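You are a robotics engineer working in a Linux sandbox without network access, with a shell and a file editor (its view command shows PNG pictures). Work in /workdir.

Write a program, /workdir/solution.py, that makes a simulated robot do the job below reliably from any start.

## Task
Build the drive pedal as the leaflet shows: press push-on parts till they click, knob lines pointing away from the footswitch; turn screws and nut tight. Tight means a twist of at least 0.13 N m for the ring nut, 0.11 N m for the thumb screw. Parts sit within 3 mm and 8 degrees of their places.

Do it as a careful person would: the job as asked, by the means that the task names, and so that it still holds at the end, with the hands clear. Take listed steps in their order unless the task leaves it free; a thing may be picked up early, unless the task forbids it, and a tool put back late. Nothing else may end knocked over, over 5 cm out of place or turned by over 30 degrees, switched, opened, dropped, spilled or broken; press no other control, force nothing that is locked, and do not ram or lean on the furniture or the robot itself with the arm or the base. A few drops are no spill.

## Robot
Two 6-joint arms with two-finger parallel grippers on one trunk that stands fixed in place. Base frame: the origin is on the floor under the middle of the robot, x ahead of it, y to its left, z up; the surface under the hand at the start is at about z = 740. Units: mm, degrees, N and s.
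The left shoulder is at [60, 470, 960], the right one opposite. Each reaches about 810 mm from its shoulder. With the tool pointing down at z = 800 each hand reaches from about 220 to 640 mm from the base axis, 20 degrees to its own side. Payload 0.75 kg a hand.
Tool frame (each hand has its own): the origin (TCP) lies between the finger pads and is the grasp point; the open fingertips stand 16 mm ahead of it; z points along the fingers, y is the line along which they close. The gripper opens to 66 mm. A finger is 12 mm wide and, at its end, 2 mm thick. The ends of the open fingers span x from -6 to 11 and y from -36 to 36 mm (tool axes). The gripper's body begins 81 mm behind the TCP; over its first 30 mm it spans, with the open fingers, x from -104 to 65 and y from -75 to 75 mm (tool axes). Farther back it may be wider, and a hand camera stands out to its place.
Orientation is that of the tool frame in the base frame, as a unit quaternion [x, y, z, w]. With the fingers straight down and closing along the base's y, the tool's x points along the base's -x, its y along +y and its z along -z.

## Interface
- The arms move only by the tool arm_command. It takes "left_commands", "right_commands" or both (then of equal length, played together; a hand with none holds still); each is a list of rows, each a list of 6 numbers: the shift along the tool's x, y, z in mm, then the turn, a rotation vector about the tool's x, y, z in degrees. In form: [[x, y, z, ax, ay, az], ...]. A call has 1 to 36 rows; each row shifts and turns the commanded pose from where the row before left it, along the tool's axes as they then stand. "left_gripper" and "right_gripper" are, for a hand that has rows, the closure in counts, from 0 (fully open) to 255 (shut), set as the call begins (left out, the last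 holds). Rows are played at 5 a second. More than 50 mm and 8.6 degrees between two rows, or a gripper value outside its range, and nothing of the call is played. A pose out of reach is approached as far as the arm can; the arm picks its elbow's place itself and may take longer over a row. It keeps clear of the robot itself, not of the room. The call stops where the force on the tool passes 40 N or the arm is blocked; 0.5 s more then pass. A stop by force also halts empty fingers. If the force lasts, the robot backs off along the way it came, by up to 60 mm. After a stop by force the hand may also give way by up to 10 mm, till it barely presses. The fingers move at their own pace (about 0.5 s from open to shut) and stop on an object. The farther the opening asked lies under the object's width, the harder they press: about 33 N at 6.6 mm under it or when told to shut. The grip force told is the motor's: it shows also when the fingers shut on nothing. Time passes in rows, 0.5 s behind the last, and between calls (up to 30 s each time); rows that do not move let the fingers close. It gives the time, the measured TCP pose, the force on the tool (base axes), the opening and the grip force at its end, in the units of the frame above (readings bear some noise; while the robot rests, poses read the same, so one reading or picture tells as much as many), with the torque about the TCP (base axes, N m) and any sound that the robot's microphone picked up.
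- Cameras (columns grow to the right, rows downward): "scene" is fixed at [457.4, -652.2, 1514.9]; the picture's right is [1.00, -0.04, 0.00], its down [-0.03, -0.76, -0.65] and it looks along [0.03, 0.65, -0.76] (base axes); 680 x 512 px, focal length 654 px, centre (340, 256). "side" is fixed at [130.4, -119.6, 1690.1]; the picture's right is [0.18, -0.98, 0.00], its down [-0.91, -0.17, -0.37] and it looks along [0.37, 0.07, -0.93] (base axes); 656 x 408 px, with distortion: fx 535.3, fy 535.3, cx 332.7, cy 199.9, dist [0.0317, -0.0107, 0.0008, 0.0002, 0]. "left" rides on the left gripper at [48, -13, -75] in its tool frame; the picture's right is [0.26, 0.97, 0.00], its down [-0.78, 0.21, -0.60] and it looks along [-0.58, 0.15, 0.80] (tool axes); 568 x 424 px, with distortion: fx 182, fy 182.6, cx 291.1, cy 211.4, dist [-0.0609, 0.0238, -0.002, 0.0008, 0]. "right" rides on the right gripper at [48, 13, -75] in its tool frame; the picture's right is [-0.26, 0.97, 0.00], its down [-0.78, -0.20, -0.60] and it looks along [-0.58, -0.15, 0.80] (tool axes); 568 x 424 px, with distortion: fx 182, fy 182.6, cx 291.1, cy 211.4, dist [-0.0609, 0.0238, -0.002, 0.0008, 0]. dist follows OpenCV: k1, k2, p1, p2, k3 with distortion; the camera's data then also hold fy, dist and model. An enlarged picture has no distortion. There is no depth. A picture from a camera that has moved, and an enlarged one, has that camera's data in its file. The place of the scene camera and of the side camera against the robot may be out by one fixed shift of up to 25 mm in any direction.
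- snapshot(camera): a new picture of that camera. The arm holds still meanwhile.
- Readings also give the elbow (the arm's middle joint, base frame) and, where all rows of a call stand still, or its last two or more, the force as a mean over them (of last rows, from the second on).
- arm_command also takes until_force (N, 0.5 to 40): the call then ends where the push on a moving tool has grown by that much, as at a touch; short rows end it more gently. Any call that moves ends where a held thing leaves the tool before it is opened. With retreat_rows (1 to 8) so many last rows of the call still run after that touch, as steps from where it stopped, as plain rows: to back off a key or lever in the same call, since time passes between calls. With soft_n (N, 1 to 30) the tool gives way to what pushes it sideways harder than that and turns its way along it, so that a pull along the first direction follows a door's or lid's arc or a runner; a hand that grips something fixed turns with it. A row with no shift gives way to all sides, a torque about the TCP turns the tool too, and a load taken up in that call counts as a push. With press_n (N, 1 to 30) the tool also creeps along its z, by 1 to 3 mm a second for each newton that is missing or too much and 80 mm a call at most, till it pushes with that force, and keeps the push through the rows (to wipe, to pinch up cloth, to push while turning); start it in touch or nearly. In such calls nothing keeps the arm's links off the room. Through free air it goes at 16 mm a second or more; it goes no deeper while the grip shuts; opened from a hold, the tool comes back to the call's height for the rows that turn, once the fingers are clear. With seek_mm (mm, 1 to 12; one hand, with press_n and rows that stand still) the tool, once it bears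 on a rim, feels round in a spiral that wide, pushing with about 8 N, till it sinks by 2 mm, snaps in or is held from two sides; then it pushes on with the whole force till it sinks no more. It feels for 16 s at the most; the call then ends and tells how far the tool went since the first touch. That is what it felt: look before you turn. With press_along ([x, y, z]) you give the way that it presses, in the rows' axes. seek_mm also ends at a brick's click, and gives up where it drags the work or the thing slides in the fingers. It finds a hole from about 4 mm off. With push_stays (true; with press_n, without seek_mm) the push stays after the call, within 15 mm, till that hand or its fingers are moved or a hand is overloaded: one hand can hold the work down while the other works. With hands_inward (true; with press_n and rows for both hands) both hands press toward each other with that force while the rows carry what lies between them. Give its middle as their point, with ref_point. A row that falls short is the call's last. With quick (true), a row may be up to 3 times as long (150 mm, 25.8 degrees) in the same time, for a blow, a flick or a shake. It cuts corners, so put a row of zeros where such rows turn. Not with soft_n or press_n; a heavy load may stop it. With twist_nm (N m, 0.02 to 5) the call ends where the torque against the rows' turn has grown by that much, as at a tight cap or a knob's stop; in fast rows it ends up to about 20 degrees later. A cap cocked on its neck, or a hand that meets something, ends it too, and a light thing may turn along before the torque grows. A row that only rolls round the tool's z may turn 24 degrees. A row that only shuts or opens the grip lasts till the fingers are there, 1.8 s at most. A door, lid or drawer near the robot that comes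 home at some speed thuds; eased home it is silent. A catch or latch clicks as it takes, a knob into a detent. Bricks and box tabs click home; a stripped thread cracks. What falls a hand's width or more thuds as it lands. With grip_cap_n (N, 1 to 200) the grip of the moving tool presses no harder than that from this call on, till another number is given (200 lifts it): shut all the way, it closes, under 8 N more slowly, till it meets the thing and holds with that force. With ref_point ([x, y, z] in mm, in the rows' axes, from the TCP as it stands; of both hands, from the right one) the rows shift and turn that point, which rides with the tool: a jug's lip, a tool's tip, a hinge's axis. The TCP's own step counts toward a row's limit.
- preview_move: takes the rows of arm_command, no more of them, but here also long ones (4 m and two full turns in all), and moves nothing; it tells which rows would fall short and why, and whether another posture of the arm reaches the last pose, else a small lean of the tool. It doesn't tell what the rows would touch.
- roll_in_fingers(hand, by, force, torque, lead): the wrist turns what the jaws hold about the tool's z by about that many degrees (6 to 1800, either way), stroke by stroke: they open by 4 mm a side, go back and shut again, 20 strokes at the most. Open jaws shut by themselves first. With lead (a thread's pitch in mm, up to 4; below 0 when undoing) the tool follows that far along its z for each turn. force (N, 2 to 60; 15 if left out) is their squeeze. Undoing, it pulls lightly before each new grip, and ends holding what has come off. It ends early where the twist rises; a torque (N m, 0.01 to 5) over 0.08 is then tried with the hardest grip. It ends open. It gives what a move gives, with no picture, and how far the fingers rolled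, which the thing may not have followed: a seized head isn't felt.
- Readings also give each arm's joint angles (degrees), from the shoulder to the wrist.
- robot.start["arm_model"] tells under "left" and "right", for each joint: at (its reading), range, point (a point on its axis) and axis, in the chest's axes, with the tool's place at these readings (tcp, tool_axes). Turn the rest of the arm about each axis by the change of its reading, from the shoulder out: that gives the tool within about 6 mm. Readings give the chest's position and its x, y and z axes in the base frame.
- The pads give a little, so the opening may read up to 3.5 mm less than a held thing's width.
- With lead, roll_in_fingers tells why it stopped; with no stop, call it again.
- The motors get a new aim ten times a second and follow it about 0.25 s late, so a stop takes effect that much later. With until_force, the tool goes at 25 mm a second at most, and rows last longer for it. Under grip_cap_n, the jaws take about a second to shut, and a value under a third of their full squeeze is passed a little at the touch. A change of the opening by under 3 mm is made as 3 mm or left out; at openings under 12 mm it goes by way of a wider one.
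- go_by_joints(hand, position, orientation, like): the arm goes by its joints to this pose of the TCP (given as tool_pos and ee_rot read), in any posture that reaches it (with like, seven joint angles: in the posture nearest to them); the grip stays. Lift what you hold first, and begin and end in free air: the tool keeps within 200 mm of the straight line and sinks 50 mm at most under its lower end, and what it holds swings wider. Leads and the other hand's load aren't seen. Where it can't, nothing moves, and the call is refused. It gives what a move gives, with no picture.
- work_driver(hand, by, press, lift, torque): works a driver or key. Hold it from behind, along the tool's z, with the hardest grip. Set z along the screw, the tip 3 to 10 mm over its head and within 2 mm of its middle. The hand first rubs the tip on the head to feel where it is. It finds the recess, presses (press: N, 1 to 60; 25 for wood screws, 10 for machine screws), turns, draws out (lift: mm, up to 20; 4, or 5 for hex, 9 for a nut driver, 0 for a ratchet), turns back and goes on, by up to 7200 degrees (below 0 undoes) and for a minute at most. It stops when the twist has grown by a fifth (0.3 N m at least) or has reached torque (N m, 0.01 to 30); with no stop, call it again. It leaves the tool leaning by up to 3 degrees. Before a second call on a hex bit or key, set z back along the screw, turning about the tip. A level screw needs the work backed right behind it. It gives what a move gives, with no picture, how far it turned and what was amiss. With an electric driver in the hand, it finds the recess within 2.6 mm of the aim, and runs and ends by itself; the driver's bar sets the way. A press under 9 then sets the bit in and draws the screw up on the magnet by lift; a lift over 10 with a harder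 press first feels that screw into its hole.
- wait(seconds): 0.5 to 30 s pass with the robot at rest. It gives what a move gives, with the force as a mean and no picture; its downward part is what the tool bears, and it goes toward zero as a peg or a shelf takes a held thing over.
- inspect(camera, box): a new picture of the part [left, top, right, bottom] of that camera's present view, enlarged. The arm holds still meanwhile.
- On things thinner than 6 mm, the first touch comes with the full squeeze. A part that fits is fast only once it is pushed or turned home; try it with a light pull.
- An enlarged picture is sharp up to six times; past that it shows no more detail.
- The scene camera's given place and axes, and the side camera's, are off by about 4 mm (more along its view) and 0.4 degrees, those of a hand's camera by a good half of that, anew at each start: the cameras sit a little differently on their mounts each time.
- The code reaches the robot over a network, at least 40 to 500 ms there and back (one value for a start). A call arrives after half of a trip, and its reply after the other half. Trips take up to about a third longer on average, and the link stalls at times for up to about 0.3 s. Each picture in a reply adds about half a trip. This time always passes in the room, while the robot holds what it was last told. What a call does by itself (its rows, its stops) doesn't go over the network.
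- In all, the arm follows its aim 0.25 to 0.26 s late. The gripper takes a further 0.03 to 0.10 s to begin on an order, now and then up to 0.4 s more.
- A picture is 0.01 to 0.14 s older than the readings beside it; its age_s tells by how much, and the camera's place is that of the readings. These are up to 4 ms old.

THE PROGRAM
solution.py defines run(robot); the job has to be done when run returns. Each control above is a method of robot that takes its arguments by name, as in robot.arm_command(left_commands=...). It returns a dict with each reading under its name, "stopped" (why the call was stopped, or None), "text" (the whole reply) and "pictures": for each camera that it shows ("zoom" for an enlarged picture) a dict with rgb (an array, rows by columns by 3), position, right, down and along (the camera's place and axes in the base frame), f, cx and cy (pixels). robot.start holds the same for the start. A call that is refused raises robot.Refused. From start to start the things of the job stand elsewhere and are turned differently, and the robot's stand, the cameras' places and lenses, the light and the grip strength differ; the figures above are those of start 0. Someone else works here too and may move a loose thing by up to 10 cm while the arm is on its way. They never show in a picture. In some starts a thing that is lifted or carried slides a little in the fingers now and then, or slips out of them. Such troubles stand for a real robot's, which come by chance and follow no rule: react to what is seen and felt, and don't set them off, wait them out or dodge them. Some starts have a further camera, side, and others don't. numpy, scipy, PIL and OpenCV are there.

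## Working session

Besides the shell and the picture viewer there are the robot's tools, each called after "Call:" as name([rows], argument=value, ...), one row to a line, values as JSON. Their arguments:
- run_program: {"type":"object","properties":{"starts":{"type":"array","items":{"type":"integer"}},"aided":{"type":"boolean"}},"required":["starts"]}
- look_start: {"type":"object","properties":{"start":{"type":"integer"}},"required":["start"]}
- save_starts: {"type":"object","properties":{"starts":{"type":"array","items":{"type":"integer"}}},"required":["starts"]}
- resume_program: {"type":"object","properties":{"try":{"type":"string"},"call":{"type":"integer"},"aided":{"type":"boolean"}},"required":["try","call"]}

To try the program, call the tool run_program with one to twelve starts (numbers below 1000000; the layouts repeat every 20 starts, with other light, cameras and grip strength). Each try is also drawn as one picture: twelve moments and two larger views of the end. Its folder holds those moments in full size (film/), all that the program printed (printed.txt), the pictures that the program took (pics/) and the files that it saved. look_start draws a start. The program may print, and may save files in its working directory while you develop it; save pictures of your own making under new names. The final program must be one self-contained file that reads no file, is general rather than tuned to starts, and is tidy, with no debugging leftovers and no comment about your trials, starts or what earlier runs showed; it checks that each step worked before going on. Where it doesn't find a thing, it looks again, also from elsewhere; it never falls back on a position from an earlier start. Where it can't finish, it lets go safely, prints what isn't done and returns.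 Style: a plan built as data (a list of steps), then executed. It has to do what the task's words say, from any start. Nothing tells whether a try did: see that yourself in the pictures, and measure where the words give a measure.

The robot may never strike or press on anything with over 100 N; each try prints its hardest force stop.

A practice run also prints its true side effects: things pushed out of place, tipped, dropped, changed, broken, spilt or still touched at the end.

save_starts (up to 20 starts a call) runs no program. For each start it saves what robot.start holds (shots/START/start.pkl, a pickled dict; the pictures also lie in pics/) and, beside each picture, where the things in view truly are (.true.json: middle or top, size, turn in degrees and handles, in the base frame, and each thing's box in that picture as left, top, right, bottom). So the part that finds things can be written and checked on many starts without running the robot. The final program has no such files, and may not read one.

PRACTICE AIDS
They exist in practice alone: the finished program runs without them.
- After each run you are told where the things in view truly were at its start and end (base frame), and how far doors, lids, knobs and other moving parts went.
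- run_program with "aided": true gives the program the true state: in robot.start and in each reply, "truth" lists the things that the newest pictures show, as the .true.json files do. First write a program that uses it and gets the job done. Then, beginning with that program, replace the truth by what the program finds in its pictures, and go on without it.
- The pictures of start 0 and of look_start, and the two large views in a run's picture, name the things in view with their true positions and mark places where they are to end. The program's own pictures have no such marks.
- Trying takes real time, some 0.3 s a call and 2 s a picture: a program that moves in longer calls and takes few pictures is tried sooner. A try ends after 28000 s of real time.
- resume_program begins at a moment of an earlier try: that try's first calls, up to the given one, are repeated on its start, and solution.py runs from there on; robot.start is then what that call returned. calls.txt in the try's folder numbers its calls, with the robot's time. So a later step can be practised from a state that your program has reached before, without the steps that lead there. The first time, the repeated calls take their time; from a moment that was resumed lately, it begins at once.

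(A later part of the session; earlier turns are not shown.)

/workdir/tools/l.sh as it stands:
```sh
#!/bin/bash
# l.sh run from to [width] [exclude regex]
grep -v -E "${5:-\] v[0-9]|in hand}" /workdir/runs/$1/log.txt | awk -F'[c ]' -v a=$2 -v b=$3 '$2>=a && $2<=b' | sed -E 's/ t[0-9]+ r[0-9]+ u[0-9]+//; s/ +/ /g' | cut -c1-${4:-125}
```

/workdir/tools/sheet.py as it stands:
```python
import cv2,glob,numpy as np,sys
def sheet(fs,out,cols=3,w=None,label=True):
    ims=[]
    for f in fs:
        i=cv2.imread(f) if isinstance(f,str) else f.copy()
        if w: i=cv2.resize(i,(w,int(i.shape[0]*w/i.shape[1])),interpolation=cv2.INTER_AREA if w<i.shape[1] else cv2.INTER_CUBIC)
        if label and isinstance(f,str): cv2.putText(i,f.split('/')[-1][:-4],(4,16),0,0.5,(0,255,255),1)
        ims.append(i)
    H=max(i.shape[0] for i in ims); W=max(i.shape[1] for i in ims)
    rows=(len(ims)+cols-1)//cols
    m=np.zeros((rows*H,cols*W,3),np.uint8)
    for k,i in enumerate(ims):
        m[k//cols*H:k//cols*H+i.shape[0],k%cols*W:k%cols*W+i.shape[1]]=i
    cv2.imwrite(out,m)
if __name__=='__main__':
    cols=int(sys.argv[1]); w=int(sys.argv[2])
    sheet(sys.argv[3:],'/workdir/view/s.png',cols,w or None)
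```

```bash
cd /workdir && awk '$1>=620 && $1<=626' runs/045_start72/trace.txt | cut -c1-190; awk '$1>=1026 && $1<=1031' runs/045_start72/trace.txt | cut -c1-190;  awk '$1>=568 && $1<=574' runs/045_start76/trace.txt | cut -c1-190; awk '$1>=484 && $1<=490' runs/045_start75/trace.txt | cut -c1-190; tools/l.sh 045_start75 480 509 140 | grep -E "take|at grip"; tools/l.sh 045_start81 470 650 140 | grep -E "take|at grip"
```

```text
620 r p [ 379.3 -426.8  857.8] aim-q [  0.27  13.7    3.09  18.19 -10.52  52.13] gap 19.2 F [ 6 -3 -3] tw 0.02 q [-11.1   1.1 135.2  44.   43.5  89.3]
621 r p [ 375.9 -425.5  776.1] aim-q [-0.35 -1.07 -0.14 -0.02  0.24  0.05] gap 19.2 F [ 1  1 -1] tw -0.01 q [-10.5  15.9 138.4  62.2  32.7 141.4]
624 r p [ 372.7 -426.3  776.3] aim-q [ 0.04 -0.79 -0.29  0.44  0.08 -0.31] gap 19.2 F [ 0  0 -2] tw 0.04 q [-10.4  15.  140.1  64.8  31.2 139.3]
625 r p [ 374.4 -426.   767.9] aim-q [ 0.43  1.53 -0.43  2.62 -1.18 -2.43] gap 18.9 F [-1 -1  5] tw -0.02 q [-10.8  17.2 140.1  69.5  30.9 133.5]
626 l p [329.6 437.7 901.4] aim-q [-0.05 -0.37 -0.46 -0.12  0.03 -0.02] gap 65.6 F [2 0 1] tw -0.05 q [ -7.   -8.7 128.9   1.2  60.3  -7.1]
1026 r p [ 436.  -433.   774.8] aim-q [-0.02 -0.87 -0.26  0.41  0.06 -0.34] gap 23.8 F [-3  1  0] tw 0.06 q [ -9.7  21.9 127.2  58.6  32.4  58. ]
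1027 r p [ 437.9 -433.8  761.5] aim-q [ 0.26  0.25 -0.29  0.91 -0.48 -0.04] gap 22.7 F [-12  -3  18] tw -0.15 q [-10.   24.5 127.   63.1  31.2  51.8]
1028 r p [ 438.5 -433.7  761.4] aim-q [ 0.68  0.5  -0.44  1.07 -0.78 -0.15] gap 22.1 F [-17  -5  22] tw -0.08 q [-10.   24.6 127.   63.3  31.3  52. ]
1029 r p [ 438.8 -433.5  761.3] aim-q [ 0.83  0.43 -0.38  0.77 -1.01  0.51] gap 22.1 F [-18  -7  24] tw -0.10 q [-10.   24.6 127.1  63.8  31.1  51.4]
1030 r p [ 438.3 -433.3  761.6] aim-q [ 1.01  0.48 -0.37  0.85 -1.39  0.79] gap 22.7 F [-5 -3  6] tw 0.00 q [-10.2  24.6 127.1  64.2  31.5  50.5]
1031 l p [330.3 437.9 900.3] aim-q [-0.13 -0.65 -0.46 -0.02  0.27 -0.16] gap 65.9 F [2 0 0] tw -0.07 q [ -7.   -8.3 128.7   1.3  60.2  -7.1]
568 r p [ 407.7 -421.5  848.1] aim-q [ -3.69   5.39  14.62 -56.79 -22.   -65.05] gap 11.8 F [ 5  4 -4] tw 0.02 q [ 27.3   6.1 132.7 -53.   41.7 -85.2]
569 r p [ 379.6 -405.   775.5] aim-q [ 0.02 -0.8  -0.17  0.04  0.1   0.18] gap 11.8 F [ 0  1 -1] tw 0.08 q [  23.6   12.3  147.5 -109.8   19.6 -150.4]
572 r p [ 379.1 -406.   775.3] aim-q [ 0.19 -0.75 -0.14 -0.99  0.34  0.88] gap 11.8 F [-1  0 -2] tw -0.01 q [  22.9   12.1  147.5 -110.2   18.7 -150. ]
573 r p [ 379.1 -405.2  761.1] aim-q [-0.29  1.   -0.68 -2.6   0.24  1.83] gap 13.3 F [-3  1  3] tw 0.01 q [  23.4   15.9  147.9 -122.5   21.2 -136.2]
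574 l p [330.8 436.9 901.1] aim-q [ 0.04 -0.72 -0.07  0.07 -0.27 -0.07] gap 65.9 F [0 0 0] tw -0.03 q [ -5.9  -8.3 128.1  -2.7  62.3  -3.9]
484 r p [ 404.9 -443.1  759.5] aim-q [-0.18 -0.04 -0.24 -0.68 -0.59  0.18] gap 11.8 F [-8 -1 13] tw 0.07 q [ 24.1  23.9 131.1 -64.5  35.1  24.4]
485 r p [ 404.8 -443.1  759.3] aim-q [-0.21 -0.02 -0.23 -0.74 -0.67  0.4 ] gap 12.5 F [-8  0 15] tw 0.07 q [ 24.3  24.  131.2 -65.   35.3  24.8]
486 r p [ 405.2 -443.1  759.2] aim-q [-0.19 -0.01 -0.17 -0.77 -0.71  0.02] gap 12.5 F [-10   0  18] tw 0.10 q [ 24.4  24.2 131.2 -65.5  35.5  25.9]
487 r p [ 405.4 -443.1  759.4] aim-q [-0.12  0.11 -0.24 -0.57 -0.61 -0.24] gap 11.8 F [-11   1  15] tw 0.08 q [ 24.5  24.2 131.3 -66.   35.6  26.6]
488 r p [ 405.6 -443.4  759.3] aim-q [-0.33 -0.04 -0.15 -0.38 -1.04 -0.07] gap 11.8 F [-8  4 18] tw 0.05 q [ 24.3  24.1 131.3 -65.7  35.3  25.5]
489 r p [ 405.6 -443.2  759.3] aim-q [-0.33 -0.03 -0.15 -0.37 -1.01 -0.15] gap 11.8 F [-8  3 18] tw 0.11 q [ 24.3  24.1 131.3 -65.7  35.3  25.6]
490 r p [ 406.3 -443.7  782.2] aim-q [-0.06 -0.87 -0.04 -0.11 -0.32 -0.16] gap 11.8 F [1 2 0] tw 0.04 q [ 24.3  19.8 131.3 -60.8  37.3  19.7]
[c488] at grip [ 1.12 -0.36 5.74 -0.46 -0.99 -0.31] [ 0. 0. -0.]
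[c497] take lamp right cost 11.75 z [ 0.94 0. -0.34] [ 0.31 -0.47 -0.83] [-0.68 0. 6.12] [ 406.89 -440.02 752.92]
[c507] at grip [ 0.99 -0. 6.12 -0.29 -1.34 -0.5 ] [ 0. 0. -0.]
[c471] take transistor right cost 4.78 z [ 0.64 0. -0.77] [ 0.05 0.76 -0.64] [-0.89 0. 3.95] [ 560.15 -270.66 744.04]
[c481] at grip [ 4.11 1.98 7.26 -0.29 -1.25 -0.91] [ 0. 0. -0.]
[c490] take transistor right cost 4.53 z [ 0.87 0. -0.5 ] [ 0.03 0.5 -0.86] [0. 0. 6.] [ 560.17 -270.9 743.97]
[c500] at grip [ 0.59 0.79 1.57 -0.04 -0.8 -0.24] [-0. -0. 0.]
[c523] take transistor right cost 8.21 z [ 0.64 0. -0.77] [ 0.38 0.68 -0.62] [-1.53 0. 4.71] [ 649.76 -154.47 745. ]
[c529] at grip [ 0.46 -0.15 1.15 0.12 0.06 -0.31] [ 0. 0. -0.]
[c598] take transistor right cost 4.10 z [1. 0. 0.] [-0.01 -0.01 -1. ] [3.3 0. 6. ] [ 429.8 -253.82 753.24]
[c604] at grip [ 0.88 0.06 0.02 0.16 -0.36 0.02] [ 0. 0. -0.]
[c616] take transistor right cost 3.90 z [ 0.77 0. -0.64] [ 0. 0.64 -0.77] [0.77 0. 5.36] [ 559.07 -270.46 745.17]
[c627] at grip [ 2.32 0.83 3.77 -0.39 -1.03 0.07] [-0. -0. 0.]
[c636] take transistor right cost 4.27 z [ 0.77 0. -0.64] [ 0. 0.65 -0.76] [0.77 0. 5.36] [ 559.94 -270.68 744.95]
[c645] at grip [ 2.58 0.3 2.89 0.26 -0.76 -0.23] [-0. -0. 0.]
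```

```bash
cd /workdir && f(){ grep -E "^\[c($2) .*\] v[0-9]" runs/045_start$1/log.txt | tail -1 | sed -E "s/.*\] v([0-9]+) .*/\1/" | xargs printf "runs/045_start$1/v%04d.jpg "; }; L="$(f 72 '62[0-4]') $(f 72 '102[0-6]') $(f 76 '57[0-2]') $(f 75 '47[5-9]|48[0-3]') $(f 81 '47[2-7]') $(f 81 '61[7-9]|62[0-3]')"; echo $L; python3 tools/sheet.py 3 500 $L; awk '$1>=474 && $1<=481' runs/045_start81/trace.txt | cut -c1-190; tools/l.sh 045_start72 1015 1027 140 | grep take
```

```text
runs/045_start72/v0182.jpg runs/045_start72/v0240.jpg runs/045_start76/v0186.jpg runs/045_start75/v0156.jpg runs/045_start81/v0142.jpg runs/045_start81/v0170.jpg
476 r p [ 559.4 -271.5  766.7] aim-q [ 0.07 -1.51 -0.27  0.29 -0.1  -0.05] gap 16.2 F [ 0  0 -1] tw 0.01 q [   2.9   49.7   82.2   65.4   59.  -120.2]
477 r p [ 563.9 -269.3  753.8] aim-q [-0.1  -0.74  0.14  0.19 -0.25 -0.19] gap 15.9 F [-7  1  8] tw -0.12 q [   3.    51.9   80.9   66.6   58.2 -122.2]
478 r p [ 563.4 -269.9  752.7] aim-q [-0.06 -0.73  0.09  0.23 -0.19 -0.07] gap 16.2 F [-4  0  3] tw 0.02 q [   3.1   51.9   80.6   65.7   58.2 -121.5]
479 r p [ 564.5 -269.1  752.1] aim-q [ 0.02 -0.95  0.08 -0.81 -0.2   0.56] gap 16.2 F [1 0 6] tw -0.15 q [   3.2   51.5   82.3   68.    56.6 -123.4]
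480 r p [ 564.1 -269.1  752.1] aim-q [ 0.01 -0.85 -0.08 -0.89 -0.13  0.8 ] gap 16.8 F [3 2 4] tw -0.11 q [   3.2   51.5   82.2   67.8   56.7 -123.3]
481 r p [ 564.2 -269.1  752.1] aim-q [-0.04 -0.76 -0.01 -0.71 -0.04  0.3 ] gap 16.2 F [-2  0  7] tw -0.04 q [   3.3   51.4   82.1   67.4   56.6 -122.6]
[c1021] take screw right cost 14.87 z [ 0. 1. -0.] [ 0.26 0.42 -0.87] [4.5 1.5 2. ] [ 438.45 -427.45 756.75]
```

View /workdir/view/s.png

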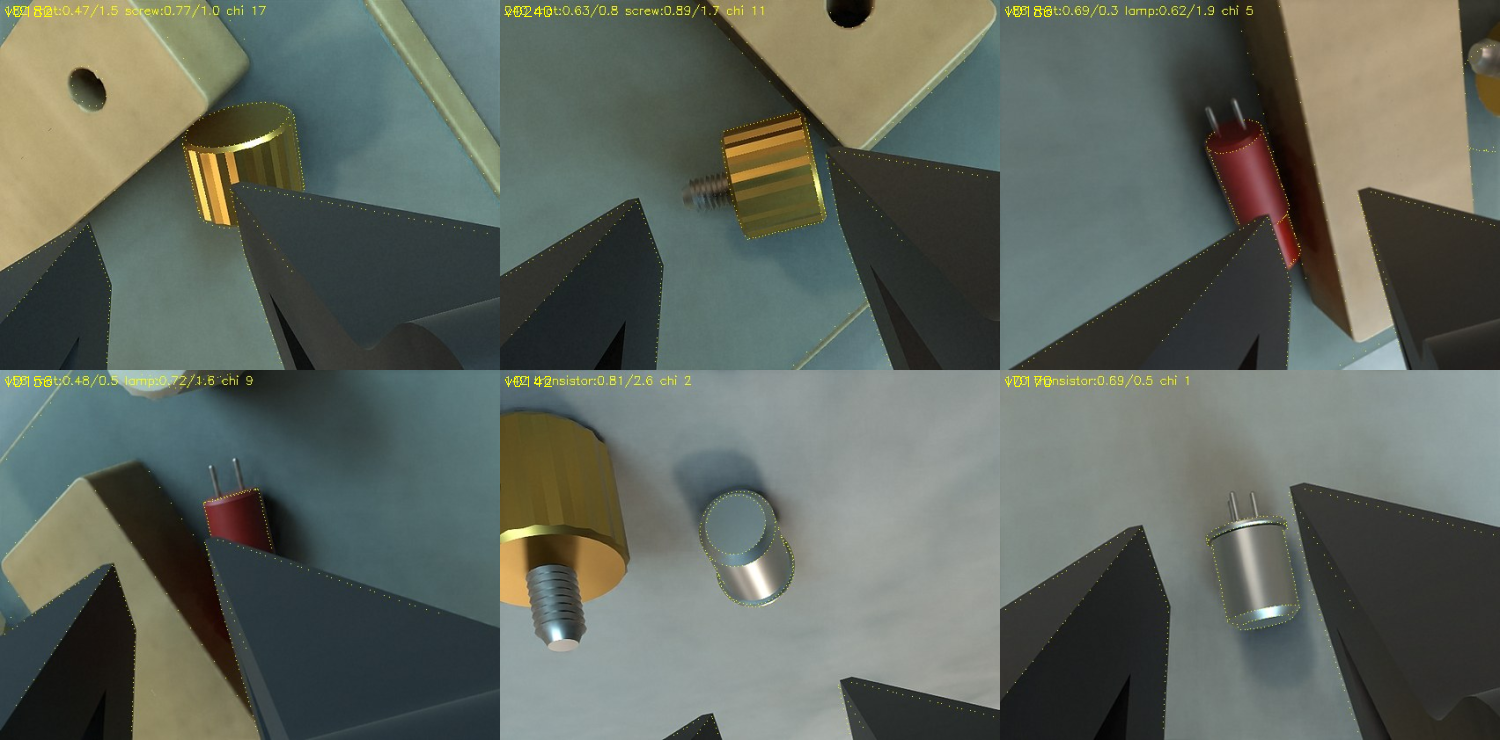

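Call:
run_program(starts=[84,85,86,87,88,89,90,91,92,93,94,95])

```text
start 84: the program ran to its end; ended at 3802 s after 1765 calls; force stops 0; side effects: none; picture: runs/047_start84/film.png
truly, at the start (base frame, mm): block battery middle [444.0, 213.0, 757.0], turned -38.0 degrees; circuit board middle [559.0, 121.0, 780.0], turned -96.0 degrees; pedal shell middle [530.0, 40.0, 766.0], turned -90.0 degrees; nylon washer middle [545.0, -150.0, 758.0], turned -90.0 degrees; transistor middle [571.0, -129.0, 754.0], turned -9.0 degrees; transistor middle [529.0, -136.0, 754.0], turned -28.0 degrees; transistor middle [656.0, -139.0, 745.0], turned -147.0 degrees; blue capacitor middle [572.0, -255.0, 754.0], turned 33.0 degrees; yellow capacitor middle [583.0, -305.0, 754.0], turned 24.0 degrees; red lamp middle [642.0, -310.0, 753.0], turned -115.0 degrees; ring nut middle [545.0, -205.0, 761.0], turned -90.0 degrees; footswitch cap middle [364.0, -198.0, 746.0], turned 9.0 degrees; pointer knob middle [434.0, -221.0, 757.0], turned 138.0 degrees; pointer knob middle [473.0, -334.0, 757.0], turned -176.0 degrees; pointer knob middle [500.0, -280.0, 757.0], turned 125.0 degrees; thumb screw middle [582.0, -170.0, 757.0], turned 172.0 degrees
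truly, at the end (base frame, mm): block battery middle [467.0, -55.0, 764.0], turned -91.0 degrees; circuit board middle [545.0, -57.0, 787.0], turned -91.0 degrees; pedal shell middle [530.0, -57.0, 773.0], turned -91.0 degrees; nylon washer middle [495.0, -56.0, 791.0], turned 29.0 degrees; transistor middle [543.0, -75.0, 774.0], turned 3.0 degrees; transistor middle [544.0, -39.0, 774.0], turned -15.0 degrees; transistor middle [544.0, -57.0, 774.0], turned -92.0 degrees; blue capacitor middle [519.0, -38.0, 775.0], turned 122.0 degrees; yellow capacitor middle [518.0, -74.0, 775.0], turned -64.0 degrees; red lamp middle [519.0, -56.0, 779.0], turned -135.0 degrees; ring nut middle [496.0, -56.0, 797.0], turned 20.0 degrees; footswitch cap middle [496.0, -56.0, 810.0], turned 20.0 degrees; pointer knob middle [592.0, -43.0, 800.0], turned -93.0 degrees; pointer knob middle [591.0, -72.0, 800.0], turned -92.0 degrees; pointer knob middle [571.0, -57.0, 800.0], turned -95.0 degrees; thumb screw middle [440.0, -55.0, 761.0], turned -172.0 degrees
built; troubles 1

start 85: the program ran to its end; ended at 3772 s after 1756 calls; force stops 1, the hardest at 47 N; side effects: none; picture: runs/047_start85/film.png
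truly, at the start (base frame, mm): block battery middle [416.0, 215.0, 757.0], turned -109.0 degrees; circuit board middle [530.0, 126.0, 781.0], turned -90.0 degrees; pedal shell middle [530.0, 40.0, 766.0], turned -90.0 degrees; nylon washer middle [545.0, -150.0, 758.0], turned -90.0 degrees; transistor middle [587.0, -117.0, 753.0], turned 159.0 degrees; transistor middle [637.0, -241.0, 753.0], turned 166.0 degrees; transistor middle [574.0, -253.0, 753.0], turned -160.0 degrees; blue capacitor middle [640.0, -276.0, 754.0], turned 101.0 degrees; yellow capacitor middle [569.0, -287.0, 754.0], turned 150.0 degrees; red lamp middle [641.0, -326.0, 753.0], turned 32.0 degrees; ring nut middle [545.0, -205.0, 761.0], turned -90.0 degrees; footswitch cap middle [445.0, -223.0, 755.0], turned 122.0 degrees; pointer knob middle [359.0, -88.0, 748.0], turned -179.0 degrees; pointer knob middle [378.0, -295.0, 748.0], turned 140.0 degrees; pointer knob middle [496.0, -285.0, 757.0], turned -128.0 degrees; thumb screw middle [679.0, -256.0, 748.0], turned -13.0 degrees
truly, at the end (base frame, mm): block battery middle [465.0, -61.0, 764.0], turned -90.0 degrees; circuit board middle [542.0, -62.0, 787.0], turned -90.0 degrees; pedal shell middle [528.0, -62.0, 773.0], turned -90.0 degrees; nylon washer middle [493.0, -61.0, 791.0], turned -152.0 degrees; transistor middle [541.0, -79.0, 774.0], turned -19.0 degrees; transistor middle [541.0, -61.0, 774.0], turned -93.0 degrees; transistor middle [541.0, -43.0, 774.0], turned 59.0 degrees; blue capacitor middle [516.0, -43.0, 775.0], turned -146.0 degrees; yellow capacitor middle [516.0, -79.0, 775.0], turned -120.0 degrees; red lamp middle [516.0, -61.0, 779.0], turned -176.0 degrees; ring nut middle [493.0, -61.0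, 797.0], turned 150.0 degrees; footswitch cap middle [493.0, -61.0, 810.0], turned 0.0 degrees; pointer knob middle [568.0, -62.0, 800.0], turned -90.0 degrees; pointer knob middle [589.0, -76.0, 800.0], turned -90.0 degrees; pointer knob middle [589.0, -47.0, 800.0], turned -89.0 degrees; thumb screw middle [437.0, -61.0, 761.0], turned -178.0 degrees
built; troubles 5

start 86: the program ran to its end; ended at 871 s after 342 calls; force stops 0; side effects: none; picture: runs/047_start86/film.png
truly, at the start (base frame, mm): block battery middle [434.0, 240.0, 757.0], turned -23.0 degrees; circuit board middle [554.0, 190.0, 780.0], turned 98.0 degrees; pedal shell middle [530.0, 90.0, 766.0], turned -90.0 degrees; nylon washer middle [545.0, -100.0, 758.0], turned -90.0 degrees; transistor middle [641.0, -75.0, 754.0], turned -47.0 degrees; transistor middle [586.0, -78.0, 754.0], turned -65.0 degrees; transistor middle [684.0, -219.0, 745.0], turned 133.0 degrees; blue capacitor middle [523.0, -114.0, 754.0], turned -47.0 degrees; yellow capacitor middle [615.0, -232.0, 766.0], turned -90.0 degrees; red lamp middle [615.0, -270.0, 770.0], turned -90.0 degrees; ring nut middle [545.0, -155.0, 761.0], turned -90.0 degrees; footswitch cap middle [408.0, -152.0, 751.0], turned -122.0 degrees; pointer knob middle [482.0, -88.0, 757.0], turned 123.0 degrees; pointer knob middle [402.0, -194.0, 749.0], turned -89.0 degrees; pointer knob middle [495.0, -267.0, 757.0], turned 89.0 degrees; thumb screw middle [545.0, -212.0, 765.0], turned -90.0 degrees
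truly, at the end (base frame, mm): block battery middle [247.0, 98.0, 757.0], turned -88.0 degrees; circuit board middle [376.0, 65.0, 780.0], turned 99.0 degrees; pedal shell middle [352.0, -37.0, 766.0], turned -89.0 degrees; nylon washer middle [371.0, -226.0, 758.0], turned -88.0 degrees; transistor middle [467.0, -199.0, 753.0], turned -59.0 degrees; transistor middle [412.0, -204.0, 754.0], turned -42.0 degrees; transistor middle [684.0, -219.0, 745.0], turned 133.0 degrees; blue capacitor middle [355.0, -241.0, 754.0], turned 0.0 degrees; yellow capacitor middle [444.0, -356.0, 766.0], turned -88.0 degrees; red lamp middle [445.0, -394.0, 770.0], turned -88.0 degrees; ring nut middle [372.0, -281.0, 761.0], turned -88.0 degrees; footswitch cap middle [264.0, -403.0, 755.0], turned 143.0 degrees; pointer knob middle [307.0, -216.0, 757.0], turned 125.0 degrees; pointer knob middle [286.0, -337.0, 757.0], turned 108.0 degrees; pointer knob middle [327.0, -394.0, 757.0], turned 91.0 degrees; thumb screw middle [374.0, -339.0, 765.0], turned -89.0 degrees
GAVE UP 2 the battery cannot be turned the right way

start 87: the program ran to its end; ended at 3462 s after 1636 calls; force stops 0; side effects: none; picture: runs/047_start87/film.png
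truly, at the start (base frame, mm): block battery middle [434.0, 211.0, 757.0], turned -36.0 degrees; circuit board middle [562.0, 153.0, 779.0], turned 96.0 degrees; pedal shell middle [530.0, 40.0, 766.0], turned -90.0 degrees; nylon washer middle [545.0, -150.0, 758.0], turned -90.0 degrees; transistor middle [654.0, -213.0, 745.0], turned 45.0 degrees; transistor middle [587.0, -259.0, 753.0], turned -92.0 degrees; transistor middle [527.0, -270.0, 753.0], turned 4.0 degrees; blue capacitor middle [660.0, -104.0, 745.0], turned -90.0 degrees; yellow capacitor middle [615.0, -282.0, 766.0], turned -90.0 degrees; red lamp middle [595.0, -328.0, 753.0], turned -16.0 degrees; ring nut middle [545.0, -205.0, 761.0], turned -90.0 degrees; footswitch cap middle [462.0, -197.0, 755.0], turned 76.0 degrees; pointer knob middle [341.0, -133.0, 748.0], turned 51.0 degrees; pointer knob middle [349.0, -305.0, 748.0], turned 175.0 degrees; pointer knob middle [388.0, -315.0, 748.0], turned 9.0 degrees; thumb screw middle [576.0, -207.0, 757.0], turned 87.0 degrees
truly, at the end (base frame, mm): block battery middle [464.0, -64.0, 764.0], turned -90.0 degrees; circuit board middle [542.0, -63.0, 787.0], turned -90.0 degrees; pedal shell middle [528.0, -62.0, 773.0], turned -90.0 degrees; nylon washer middle [493.0, -63.0, 791.0], turned -63.0 degrees; transistor middle [541.0, -45.0, 774.0], turned -25.0 degrees; transistor middle [541.0, -81.0, 774.0], turned -42.0 degrees; blue capacitor middle [516.0, -45.0, 775.0], turned 90.0 degrees; yellow capacitor middle [516.0, -81.0, 775.0], turned 105.0 degrees; red lamp middle [516.0, -63.0, 779.0], turned -77.0 degrees; ring nut middle [493.0, -63.0, 797.0], turned -88.0 degrees; footswitch cap middle [493.0, -63.0, 810.0], turned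 124.0 degrees; pointer knob middle [589.0, -77.0, 800.0], turned -90.0 degrees; pointer knob middle [589.0, -48.0, 800.0], turned -89.0 degrees; pointer knob middle [568.0, -62.0, 800.0], turned -88.0 degrees; thumb screw middle [617.0, -62.0, 761.0], turned -121.0 degrees; thumb screw middle [437.0, -63.0, 761.0], turned -138.0 degrees
built; troubles 0

start 88: the program ran to its end; ended at 3296 s after 1576 calls; force stops 0; side effects: none; picture: runs/047_start88/film.png
truly, at the start (base frame, mm): block battery middle [396.0, 172.0, 753.0], turned 139.0 degrees; circuit board middle [530.0, 126.0, 781.0], turned -90.0 degrees; pedal shell middle [530.0, 40.0, 766.0], turned -90.0 degrees; nylon washer middle [545.0, -150.0, 758.0], turned -90.0 degrees; transistor middle [534.0, -136.0, 753.0], turned 86.0 degrees; transistor middle [578.0, -145.0, 753.0], turned 116.0 degrees; transistor middle [641.0, -267.0, 753.0], turned 55.0 degrees; blue capacitor middle [664.0, -139.0, 745.0], turned -2.0 degrees; yellow capacitor middle [659.0, -298.0, 745.0], turned 2.0 degrees; red lamp middle [585.0, -314.0, 753.0], turned -130.0 degrees; ring nut middle [545.0, -205.0, 761.0], turned -90.0 degrees; footswitch cap middle [409.0, -193.0, 751.0], turned 82.0 degrees; pointer knob middle [323.0, -199.0, 748.0], turned 147.0 degrees; pointer knob middle [428.0, -333.0, 757.0], turned -51.0 degrees; pointer knob middle [367.0, -247.0, 748.0], turned 136.0 degrees; thumb screw middle [664.0, -219.0, 748.0], turned 32.0 degrees
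truly, at the end (base frame, mm): block battery middle [465.0, -64.0, 764.0], turned -90.0 degrees; circuit board middle [543.0, -63.0, 787.0], turned -90.0 degrees; pedal shell middle [528.0, -63.0, 773.0], turned -90.0 degrees; nylon washer middle [493.0, -63.0, 791.0], turned -45.0 degrees; transistor middle [541.0, -63.0, 774.0], turned -32.0 degrees; transistor middle [542.0, -81.0, 774.0], turned -93.0 degrees; transistor middle [541.0, -45.0, 774.0], turned -168.0 degrees; blue capacitor middle [516.0, -45.0, 775.0], turned -30.0 degrees; yellow capacitor middle [517.0, -81.0, 775.0], turned 105.0 degrees; red lamp middle [516.0, -63.0, 779.0], turned -164.0 degrees; ring nut middle [493.0, -64.0, 797.0], turned -160.0 degrees; footswitch cap middle [493.0, -64.0, 810.0], turned 30.0 degrees; pointer knob middle [568.0, -63.0, 800.0], turned -92.0 degrees; pointer knob middle [589.0, -49.0, 800.0], turned -89.0 degrees; pointer knob middle [590.0, -78.0, 800.0], turned -89.0 degrees; thumb screw middle [438.0, -63.0, 761.0], turned -67.0 degrees
built; troubles 1

start 89: the program ran to its end; ended at 3702 s after 1748 calls; force stops 0; side effects: none; picture: runs/047_start89/film.png
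truly, at the start (base frame, mm): block battery middle [399.0, 159.0, 754.0], turned 140.0 degrees; circuit board middle [569.0, 149.0, 781.0], turned 69.0 degrees; pedal shell middle [530.0, 40.0, 766.0], turned -90.0 degrees; nylon washer middle [545.0, -150.0, 758.0], turned -90.0 degrees; transistor middle [569.0, -153.0, 753.0], turned 119.0 degrees; transistor middle [663.0, -153.0, 744.0], turned -119.0 degrees; transistor middle [580.0, -275.0, 753.0], turned 99.0 degrees; blue capacitor middle [638.0, -130.0, 754.0], turned -81.0 degrees; yellow capacitor middle [615.0, -282.0, 766.0], turned -90.0 degrees; red lamp middle [586.0, -322.0, 753.0], turned -157.0 degrees; ring nut middle [545.0, -205.0, 761.0], turned -90.0 degrees; footswitch cap middle [326.0, -136.0, 746.0], turned 167.0 degrees; pointer knob middle [377.0, -117.0, 748.0], turned -57.0 degrees; pointer knob middle [420.0, -337.0, 757.0], turned -168.0 degrees; pointer knob middle [512.0, -394.0, 748.0], turned -64.0 degrees; thumb screw middle [692.0, -249.0, 748.0], turned 172.0 degrees
truly, at the end (base frame, mm): block battery middle [466.0, -61.0, 764.0], turned -90.0 degrees; circuit board middle [543.0, -62.0, 787.0], turned -90.0 degrees; pedal shell middle [529.0, -62.0, 773.0], turned -90.0 degrees; nylon washer middle [495.0, -61.0, 791.0], turned -174.0 degrees; transistor middle [542.0, -44.0, 774.0], turned -108.0 degrees; transistor middle [542.0, -62.0, 774.0], turned -146.0 degrees; transistor middle [542.0, -80.0, 774.0], turned -5.0 degrees; blue capacitor middle [517.0, -44.0, 775.0], turned 148.0 degrees; yellow capacitor middle [517.0, -80.0, 775.0], turned -132.0 degrees; red lamp middle [517.0, -62.0, 779.0], turned 11.0 degrees; ring nut middle [494.0, -61.0, 797.0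], turned -154.0 degrees; footswitch cap middle [494.0, -61.0, 810.0], turned 128.0 degrees; pointer knob middle [569.0, -62.0, 800.0], turned -93.0 degrees; pointer knob middle [590.0, -76.0, 800.0], turned -92.0 degrees; pointer knob middle [590.0, -47.0, 800.0], turned -89.0 degrees; thumb screw middle [618.0, -62.0, 761.0], turned -3.0 degrees
built; troubles 1

start 90: the program ran to its end; ended at 3485 s after 1519 calls; force stops 0; side effects: none; picture: runs/047_start90/film.png
truly, at the start (base frame, mm): block battery middle [421.0, 126.0, 757.0], turned 122.0 degrees; circuit board middle [530.0, 76.0, 781.0], turned -90.0 degrees; pedal shell middle [530.0, -10.0, 766.0], turned -90.0 degrees; nylon washer middle [545.0, -200.0, 758.0], turned -90.0 degrees; transistor middle [526.0, -197.0, 753.0], turned 168.0 degrees; transistor middle [627.0, 39.0, 753.0], turned -166.0 degrees; transistor middle [709.0, -318.0, 745.0], turned -94.0 degrees; blue capacitor middle [658.0, -96.0, 745.0], turned -75.0 degrees; yellow capacitor middle [579.0, -369.0, 754.0], turned -118.0 degrees; red lamp middle [615.0, -370.0, 770.0], turned -90.0 degrees; ring nut middle [545.0, -255.0, 761.0], turned -90.0 degrees; footswitch cap middle [432.0, -246.0, 755.0], turned -139.0 degrees; pointer knob middle [338.0, -187.0, 748.0], turned -159.0 degrees; pointer knob middle [494.0, -438.0, 748.0], turned 30.0 degrees; pointer knob middle [439.0, -320.0, 757.0], turned 140.0 degrees; thumb screw middle [576.0, -313.0, 757.0], turned 110.0 degrees
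truly, at the end (base frame, mm): block battery middle [463.0, -110.0, 764.0], turned -90.0 degrees; circuit board middle [541.0, -111.0, 787.0], turned -91.0 degrees; pedal shell middle [526.0, -111.0, 773.0], turned -91.0 degrees; nylon washer middle [492.0, -111.0, 791.0], turned 161.0 degrees; transistor middle [539.0, -111.0, 774.0], turned -65.0 degrees; transistor middle [540.0, -93.0, 774.0], turned -106.0 degrees; transistor middle [539.0, -129.0, 774.0], turned -15.0 degrees; blue capacitor middle [515.0, -93.0, 775.0], turned 90.0 degrees; yellow capacitor middle [514.0, -129.0, 775.0], turned -53.0 degrees; red lamp middle [514.0, -111.0, 779.0], turned 165.0 degrees; ring nut middle [491.0, -111.0, 797.0], turned -101.0 degrees; footswitch cap middle [491.0, -111.0, 810.0], turned 179.0 degrees; pointer knob middle [566.0, -111.0, 800.0], turned -90.0 degrees; pointer knob middle [587.0, -126.0, 800.0], turned -90.0 degrees; pointer knob middle [588.0, -97.0, 800.0], turned -91.0 degrees; thumb screw middle [616.0, -112.0, 761.0], turned -90.0 degrees
built; troubles 0

start 91: the program ran to its end; ended at 3931 s after 1640 calls; force stops 0; side effects: none; picture: runs/047_start91/film.png
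truly, at the start (base frame, mm): block battery middle [424.0, 192.0, 757.0], turned -92.0 degrees; circuit board middle [530.0, 126.0, 781.0], turned -90.0 degrees; pedal shell middle [530.0, 40.0, 766.0], turned -90.0 degrees; nylon washer middle [545.0, -150.0, 758.0], turned -90.0 degrees; transistor middle [591.0, -276.0, 753.0], turned 6.0 degrees; transistor middle [655.0, -147.0, 745.0], turned -173.0 degrees; transistor middle [589.0, -119.0, 753.0], turned 60.0 degrees; blue capacitor middle [683.0, -261.0, 745.0], turned 72.0 degrees; yellow capacitor middle [615.0, -282.0, 766.0], turned -90.0 degrees; red lamp middle [615.0, -320.0, 770.0], turned -90.0 degrees; ring nut middle [545.0, -205.0, 761.0], turned -90.0 degrees; footswitch cap middle [425.0, -163.0, 755.0], turned -66.0 degrees; pointer knob middle [396.0, -121.0, 749.0], turned 89.0 degrees; pointer knob middle [434.0, -308.0, 757.0], turned -122.0 degrees; pointer knob middle [438.0, -416.0, 748.0], turned 148.0 degrees; thumb screw middle [675.0, -214.0, 748.0], turned -140.0 degrees
truly, at the end (base frame, mm): block battery middle [468.0, -62.0, 764.0], turned -90.0 degrees; circuit board middle [545.0, -62.0, 787.0], turned -91.0 degrees; pedal shell middle [531.0, -61.0, 773.0], turned -90.0 degrees; nylon washer middle [496.0, -62.0, 791.0], turned 143.0 degrees; transistor middle [544.0, -62.0, 774.0], turned 29.0 degrees; transistor middle [544.0, -80.0, 774.0], turned -103.0 degrees; transistor middle [544.0, -44.0, 774.0], turned -161.0 degrees; blue capacitor middle [519.0, -44.0, 775.0], turned -120.0 degrees; yellow capacitor middle [519.0, -80.0, 775.0], turned -168.0 degrees; red lamp middle [519.0, -62.0, 779.0], turned 17.0 degrees; ring nut middle [496.0, -61.0, 797.0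], turned -108.0 degrees; footswitch cap middle [496.0, -61.0, 810.0], turned -6.0 degrees; pointer knob middle [571.0, -62.0, 800.0], turned -90.0 degrees; pointer knob middle [592.0, -77.0, 800.0], turned -90.0 degrees; pointer knob middle [592.0, -48.0, 800.0], turned -90.0 degrees; thumb screw middle [440.0, -61.0, 761.0], turned -7.0 degrees
built; troubles 3

start 92: the program ran to its end; ended at 3092 s after 1436 calls; force stops 0; side effects: none; picture: runs/047_start92/film.png
truly, at the start (base frame, mm): block battery middle [397.0, 193.0, 752.0], turned 78.0 degrees; circuit board middle [530.0, 126.0, 781.0], turned -90.0 degrees; pedal shell middle [530.0, 40.0, 766.0], turned -90.0 degrees; nylon washer middle [545.0, -150.0, 758.0], turned -90.0 degrees; transistor middle [538.0, -176.0, 754.0], turned -56.0 degrees; transistor middle [575.0, -225.0, 754.0], turned 80.0 degrees; transistor middle [534.0, -135.0, 754.0], turned -138.0 degrees; blue capacitor middle [545.0, -233.0, 754.0], turned 155.0 degrees; yellow capacitor middle [638.0, -293.0, 754.0], turned 129.0 degrees; red lamp middle [573.0, -303.0, 753.0], turned 53.0 degrees; ring nut middle [545.0, -205.0, 761.0], turned -90.0 degrees; footswitch cap middle [359.0, -178.0, 746.0], turned -31.0 degrees; pointer knob middle [432.0, -158.0, 757.0], turned -106.0 degrees; pointer knob middle [300.0, -300.0, 748.0], turned 48.0 degrees; pointer knob middle [481.0, -241.0, 757.0], turned -38.0 degrees; thumb screw middle [643.0, -160.0, 757.0], turned 68.0 degrees
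truly, at the end (base frame, mm): block battery middle [384.0, -170.0, 764.0], turned -90.0 degrees; circuit board middle [462.0, -171.0, 786.0], turned -91.0 degrees; pedal shell middle [447.0, -171.0, 773.0], turned -90.0 degrees; nylon washer middle [462.0, -255.0, 759.0], turned -85.0 degrees; transistor middle [460.0, -189.0, 773.0], turned 29.0 degrees; transistor middle [461.0, -171.0, 773.0], turned -116.0 degrees; transistor middle [461.0, -153.0, 773.0], turned -109.0 degrees; blue capacitor middle [436.0, -153.0, 775.0], turned 46.0 degrees; yellow capacitor middle [435.0, -189.0, 775.0], turned -32.0 degrees; red lamp middle [436.0, -171.0, 779.0], turned -78.0 degrees; ring nut middle [463.0, -315.0, 761.0], turned -90.0 degrees; footswitch cap middle [349.0, -328.0, 755.0], turned -60.0 degrees; pointer knob middle [349.0, -268.0, 757.0], turned -106.0 degrees; pointer knob middle [351.0, -435.0, 757.0], turned -28.0 degrees; pointer knob middle [400.0, -351.0, 757.0], turned -38.0 degrees; thumb screw middle [537.0, -172.0, 761.0], turned -123.0 degrees
GAVE UP 16 the washer cannot be gripped where it lies

start 93: the program ran to its end; ended at 3854 s after 1784 calls; force stops 0; side effects: none; picture: runs/047_start93/film.png
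truly, at the start (base frame, mm): block battery middle [405.0, 161.0, 755.0], turned -140.0 degrees; circuit board middle [518.0, 159.0, 779.0], turned 81.0 degrees; pedal shell middle [530.0, 40.0, 766.0], turned -90.0 degrees; nylon washer middle [545.0, -150.0, 758.0], turned -90.0 degrees; transistor middle [540.0, -173.0, 753.0], turned -6.0 degrees; transistor middle [575.0, -279.0, 753.0], turned -26.0 degrees; transistor middle [692.0, -245.0, 745.0], turned 47.0 degrees; blue capacitor middle [597.0, -174.0, 754.0], turned -2.0 degrees; yellow capacitor middle [653.0, -338.0, 745.0], turned 165.0 degrees; red lamp middle [615.0, -320.0, 770.0], turned -90.0 degrees; ring nut middle [545.0, -205.0, 761.0], turned -90.0 degrees; footswitch cap middle [339.0, -108.0, 746.0], turned -18.0 degrees; pointer knob middle [448.0, -144.0, 757.0], turned 68.0 degrees; pointer knob middle [448.0, -258.0, 757.0], turned -139.0 degrees; pointer knob middle [394.0, -317.0, 749.0], turned -89.0 degrees; thumb screw middle [646.0, -189.0, 757.0], turned -134.0 degrees
truly, at the end (base frame, mm): block battery middle [465.0, -63.0, 764.0], turned -90.0 degrees; circuit board middle [543.0, -63.0, 787.0], turned -90.0 degrees; pedal shell middle [529.0, -63.0, 773.0], turned -90.0 degrees; nylon washer middle [494.0, -63.0, 791.0], turned 180.0 degrees; transistor middle [542.0, -45.0, 774.0], turned -120.0 degrees; transistor middle [542.0, -63.0, 774.0], turned 0.0 degrees; transistor middle [542.0, -81.0, 774.0], turned -105.0 degrees; blue capacitor middle [517.0, -45.0, 775.0], turned 134.0 degrees; yellow capacitor middle [517.0, -81.0, 775.0], turned -120.0 degrees; red lamp middle [517.0, -63.0, 779.0], turned -139.0 degrees; ring nut middle [494.0, -63.0, 797.0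], turned 97.0 degrees; footswitch cap middle [494.0, -63.0, 810.0], turned -78.0 degrees; pointer knob middle [590.0, -48.0, 800.0], turned -91.0 degrees; pointer knob middle [569.0, -63.0, 800.0], turned -92.0 degrees; pointer knob middle [590.0, -77.0, 800.0], turned -91.0 degrees; thumb screw middle [438.0, -63.0, 761.0], turned 101.0 degrees
built; troubles 1

start 94: the program ran to its end; ended at 1039 s after 410 calls; force stops 0; side effects: none; picture: runs/047_start94/film.png
truly, at the start (base frame, mm): block battery middle [425.0, 143.0, 757.0], turned 180.0 degrees; circuit board middle [530.0, 126.0, 781.0], turned -90.0 degrees; pedal shell middle [530.0, 40.0, 766.0], turned -90.0 degrees; nylon washer middle [545.0, -150.0, 758.0], turned -90.0 degrees; transistor middle [654.0, 77.0, 745.0], turned -128.0 degrees; transistor middle [664.0, -253.0, 745.0], turned -56.0 degrees; transistor middle [638.0, -175.0, 754.0], turned 89.0 degrees; blue capacitor middle [656.0, -202.0, 745.0], turned 82.0 degrees; yellow capacitor middle [575.0, -284.0, 754.0], turned -133.0 degrees; red lamp middle [615.0, -320.0, 770.0], turned -90.0 degrees; ring nut middle [545.0, -205.0, 761.0], turned -90.0 degrees; footswitch cap middle [386.0, -109.0, 746.0], turned -89.0 degrees; pointer knob middle [503.0, -208.0, 757.0], turned 102.0 degrees; pointer knob middle [421.0, -394.0, 748.0], turned -135.0 degrees; pointer knob middle [495.0, -418.0, 748.0], turned 70.0 degrees; thumb screw middle [524.0, -120.0, 757.0], turned 108.0 degrees
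truly, at the end (base frame, mm): block battery middle [319.0, -170.0, 764.0], turned -88.0 degrees; circuit board middle [397.0, -166.0, 786.0], turned -88.0 degrees; pedal shell middle [380.0, -67.0, 766.0], turned -88.0 degrees; nylon washer middle [400.0, -256.0, 758.0], turned -88.0 degrees; transistor middle [654.0, 77.0, 745.0], turned -128.0 degrees; transistor middle [396.0, -166.0, 773.0], turned -59.0 degrees; transistor middle [495.0, -276.0, 754.0], turned 83.0 degrees; blue capacitor middle [656.0, -202.0, 745.0], turned 82.0 degrees; yellow capacitor middle [442.0, -386.0, 754.0], turned 18.0 degrees; red lamp middle [475.0, -424.0, 770.0], turned -88.0 degrees; ring nut middle [402.0, -311.0, 761.0], turned -88.0 degrees; footswitch cap middle [295.0, -434.0, 755.0], turned -86.0 degrees; pointer knob middle [360.0, -315.0, 757.0], turned 104.0 degrees; pointer knob middle [289.0, -369.0, 757.0], turned -90.0 degrees; pointer knob middle [300.0, -301.0, 757.0], turned -89.0 degrees; thumb screw middle [382.0, -223.0, 757.0], turned 42.0 degrees
GAVE UP 5 the transistor cannot be gripped where it lies

start 95: the program ran to its end; ended at 3649 s after 1653 calls; force stops 1, the hardest at 46 N; side effects: none; picture: runs/047_start95/film.png
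truly, at the start (base frame, mm): block battery middle [358.0, 32.0, 748.0], turned -13.0 degrees; circuit board middle [547.0, 108.0, 779.0], turned 69.0 degrees; pedal shell middle [530.0, -10.0, 766.0], turned -90.0 degrees; nylon washer middle [545.0, -200.0, 758.0], turned -90.0 degrees; transistor middle [696.0, -297.0, 745.0], turned 104.0 degrees; transistor middle [567.0, -322.0, 753.0], turned -108.0 degrees; transistor middle [578.0, -59.0, 753.0], turned -140.0 degrees; blue capacitor middle [643.0, -231.0, 754.0], turned -86.0 degrees; yellow capacitor middle [615.0, -332.0, 766.0], turned -90.0 degrees; red lamp middle [521.0, -349.0, 753.0], turned -28.0 degrees; ring nut middle [545.0, -255.0, 761.0], turned -90.0 degrees; footswitch cap middle [443.0, -238.0, 755.0], turned 65.0 degrees; pointer knob middle [505.0, -225.0, 757.0], turned 71.0 degrees; pointer knob middle [506.0, -379.0, 757.0], turned 97.0 degrees; pointer knob middle [426.0, -351.0, 757.0], turned -21.0 degrees; thumb screw middle [571.0, -183.0, 757.0], turned -45.0 degrees
truly, at the end (base frame, mm): block battery middle [463.0, -113.0, 764.0], turned -90.0 degrees; circuit board middle [541.0, -113.0, 787.0], turned -90.0 degrees; pedal shell middle [527.0, -112.0, 773.0], turned -90.0 degrees; nylon washer middle [492.0, -113.0, 791.0], turned 42.0 degrees; transistor middle [540.0, -113.0, 774.0], turned -87.0 degrees; transistor middle [540.0, -131.0, 773.0], turned -116.0 degrees; transistor middle [540.0, -95.0, 774.0], turned -160.0 degrees; blue capacitor middle [515.0, -95.0, 775.0], turned -146.0 degrees; yellow capacitor middle [515.0, -131.0, 775.0], turned 75.0 degrees; red lamp middle [515.0, -113.0, 779.0], turned -15.0 degrees; ring nut middle [492.0, -113.0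, 797.0], turned 90.0 degrees; footswitch cap middle [492.0, -113.0, 810.0], turned 154.0 degrees; pointer knob middle [588.0, -99.0, 800.0], turned -88.0 degrees; pointer knob middle [588.0, -128.0, 800.0], turned -91.0 degrees; pointer knob middle [567.0, -113.0, 800.0], turned -90.0 degrees; thumb screw middle [436.0, -112.0, 761.0], turned 53.0 degrees
built; troubles 2
```

```bash
cd /workdir; grep -H -E "TROUBLE|slip search" runs/047_*/log.txt | sed -E 's/runs.047_//; s/.log.txt//; s/ t[0-9]+ r[0-9]+ u[0-9]+//' | cut -c1-110; tools/l.sh 047_start86 215 345 170 '\] v[0-9]|in hand|gap |at grip' | head -50
```

```text
start84:[c994] slip search 0.15
start84:[c994] TROUBLE the screw sits badly in the fingers
start85:[c164] TROUBLE the fingers did not get the lamp
start85:[c292] TROUBLE the battery is not where it was
start85:[c484] TROUBLE the fingers met something
start85:[c503] TROUBLE the fingers met something
start85:[c1106] TROUBLE the arm was stopped (stopped in row 4 (right hand): the force on the tool passed its l
start86:[c213] TROUBLE the battery cannot be gripped where it lies
start86:[c220] TROUBLE the battery cannot be gripped where it lies
start86:[c228] TROUBLE the battery cannot be gripped where it lies
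start86:[c235] TROUBLE the battery cannot be gripped where it lies
start86:[c243] TROUBLE the battery cannot be gripped where it lies
start86:[c339] TROUBLE the battery cannot be turned the right way
start88:[c1527] TROUBLE the fingers met something
start89:[c682] slip search 0.32
start89:[c1034] slip search 0.15
start89:[c1034] TROUBLE the screw sits badly in the fingers
start91:[c257] TROUBLE the arm was stopped (stopped in row 7 (right hand): the held thing left the tool; the c
start91:[c698] TROUBLE the arm was stopped (stopped in row 6 (right hand): the held thing left the tool; the c
start91:[c1420] TROUBLE the nut is not home
start92:[c900] TROUBLE the arm was stopped (stopped in row 8 (right hand): the held thing left the tool; the c
start92:[c1396] TROUBLE the washer cannot be gripped where it lies
start92:[c1403] TROUBLE the washer cannot be gripped where it lies
start92:[c1411] TROUBLE the washer cannot be gripped where it lies
start92:[c1418] TROUBLE the washer cannot be gripped where it lies
start92:[c1425] TROUBLE the washer cannot be gripped where it lies
start92:[c1433] TROUBLE the washer cannot be gripped where it lies
start93:[c707] TROUBLE the arm was stopped (stopped in row 8 (right hand): the held thing left the tool; the c
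start93:[c736] slip search 0.14
start94:[c369] TROUBLE the transistor cannot be gripped where it lies
start94:[c376] TROUBLE the transistor cannot be gripped where it lies
start94:[c384] TROUBLE the transistor cannot be gripped where it lies
start94:[c392] TROUBLE the transistor cannot be gripped where it lies
start94:[c399] TROUBLE the transistor cannot be gripped where it lies
start94:[c407] TROUBLE the transistor cannot be gripped where it lies
start95:[c438] TROUBLE the arm did not get to its place
start95:[c1359] TROUBLE the arm was stopped (stopped in row 14 (right hand): the held thing left the tool; the
[c220] direct battery inf
[c220] by stopover inf
[c220] TROUBLE the battery cannot be gripped where it lies
[c228] direct battery inf
[c228] by stopover inf
[c228] TROUBLE the battery cannot be gripped where it lies
[c235] direct battery inf
[c235] by stopover inf
[c235] TROUBLE the battery cannot be gripped where it lies
[c243] direct battery inf
[c243] by stopover inf
[c243] TROUBLE the battery cannot be gripped where it lies
[c250] direct battery inf
[c250] by stopover 64.06
[c250] take battery left cost 64.06 z [ 0. 0. -1.] [ 0.05 -0.03 -1. ] [ 0. 1. 10.] [252.39 111.36 758.11]
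[c262] set down [-0.93 0.2 0.35 0.07 0.07 -0.14]
[c268] direct battery inf
[c268] by stopover 25.62
[c268] take battery left cost 25.62 z [-0.17 0. -0.98] [-0.19 -0.05 -0.98] [-0.52 0. 5.55] [243.33 99.31 757.43]
[c280] set down [-0.53 0.06 2.34 -0.01 0.04 -0.06]
[c286] direct battery inf
[c286] by stopover 25.62
[c286] take battery left cost 25.62 z [-0.17 0. -0.98] [-0.19 -0.05 -0.98] [-0.52 0. 5.55] [243.01 99.09 757.58]
[c298] set down [ 0.53 -0.41 1.8 0.12 -0.03 -0.11]
[c304] direct battery inf
[c304] by stopover 25.58
[c304] take battery left cost 25.58 z [-0.17 0. -0.98] [-0.14 -0.06 -0.99] [-0.52 0. 5.55] [243.63 98.44 757.2 ]
[c316] set down [-0.03 -0.31 2.01 -0.21 0.05 -0.19]
[c322] direct battery inf
[c322] by stopover 25.57
[c322] take battery left cost 25.57 z [-0.17 0. -0.98] [-0.14 -0.05 -0.99] [-0.52 0. 5.55] [242.78 98.69 757.38]
[c337] set down [ 0.08 -0.8 1.77 -0.26 -0.18 0.09]
[c339] TROUBLE the battery cannot be turned the right way
[c339] GAVE UP 2 the battery cannot be turned the right way
```

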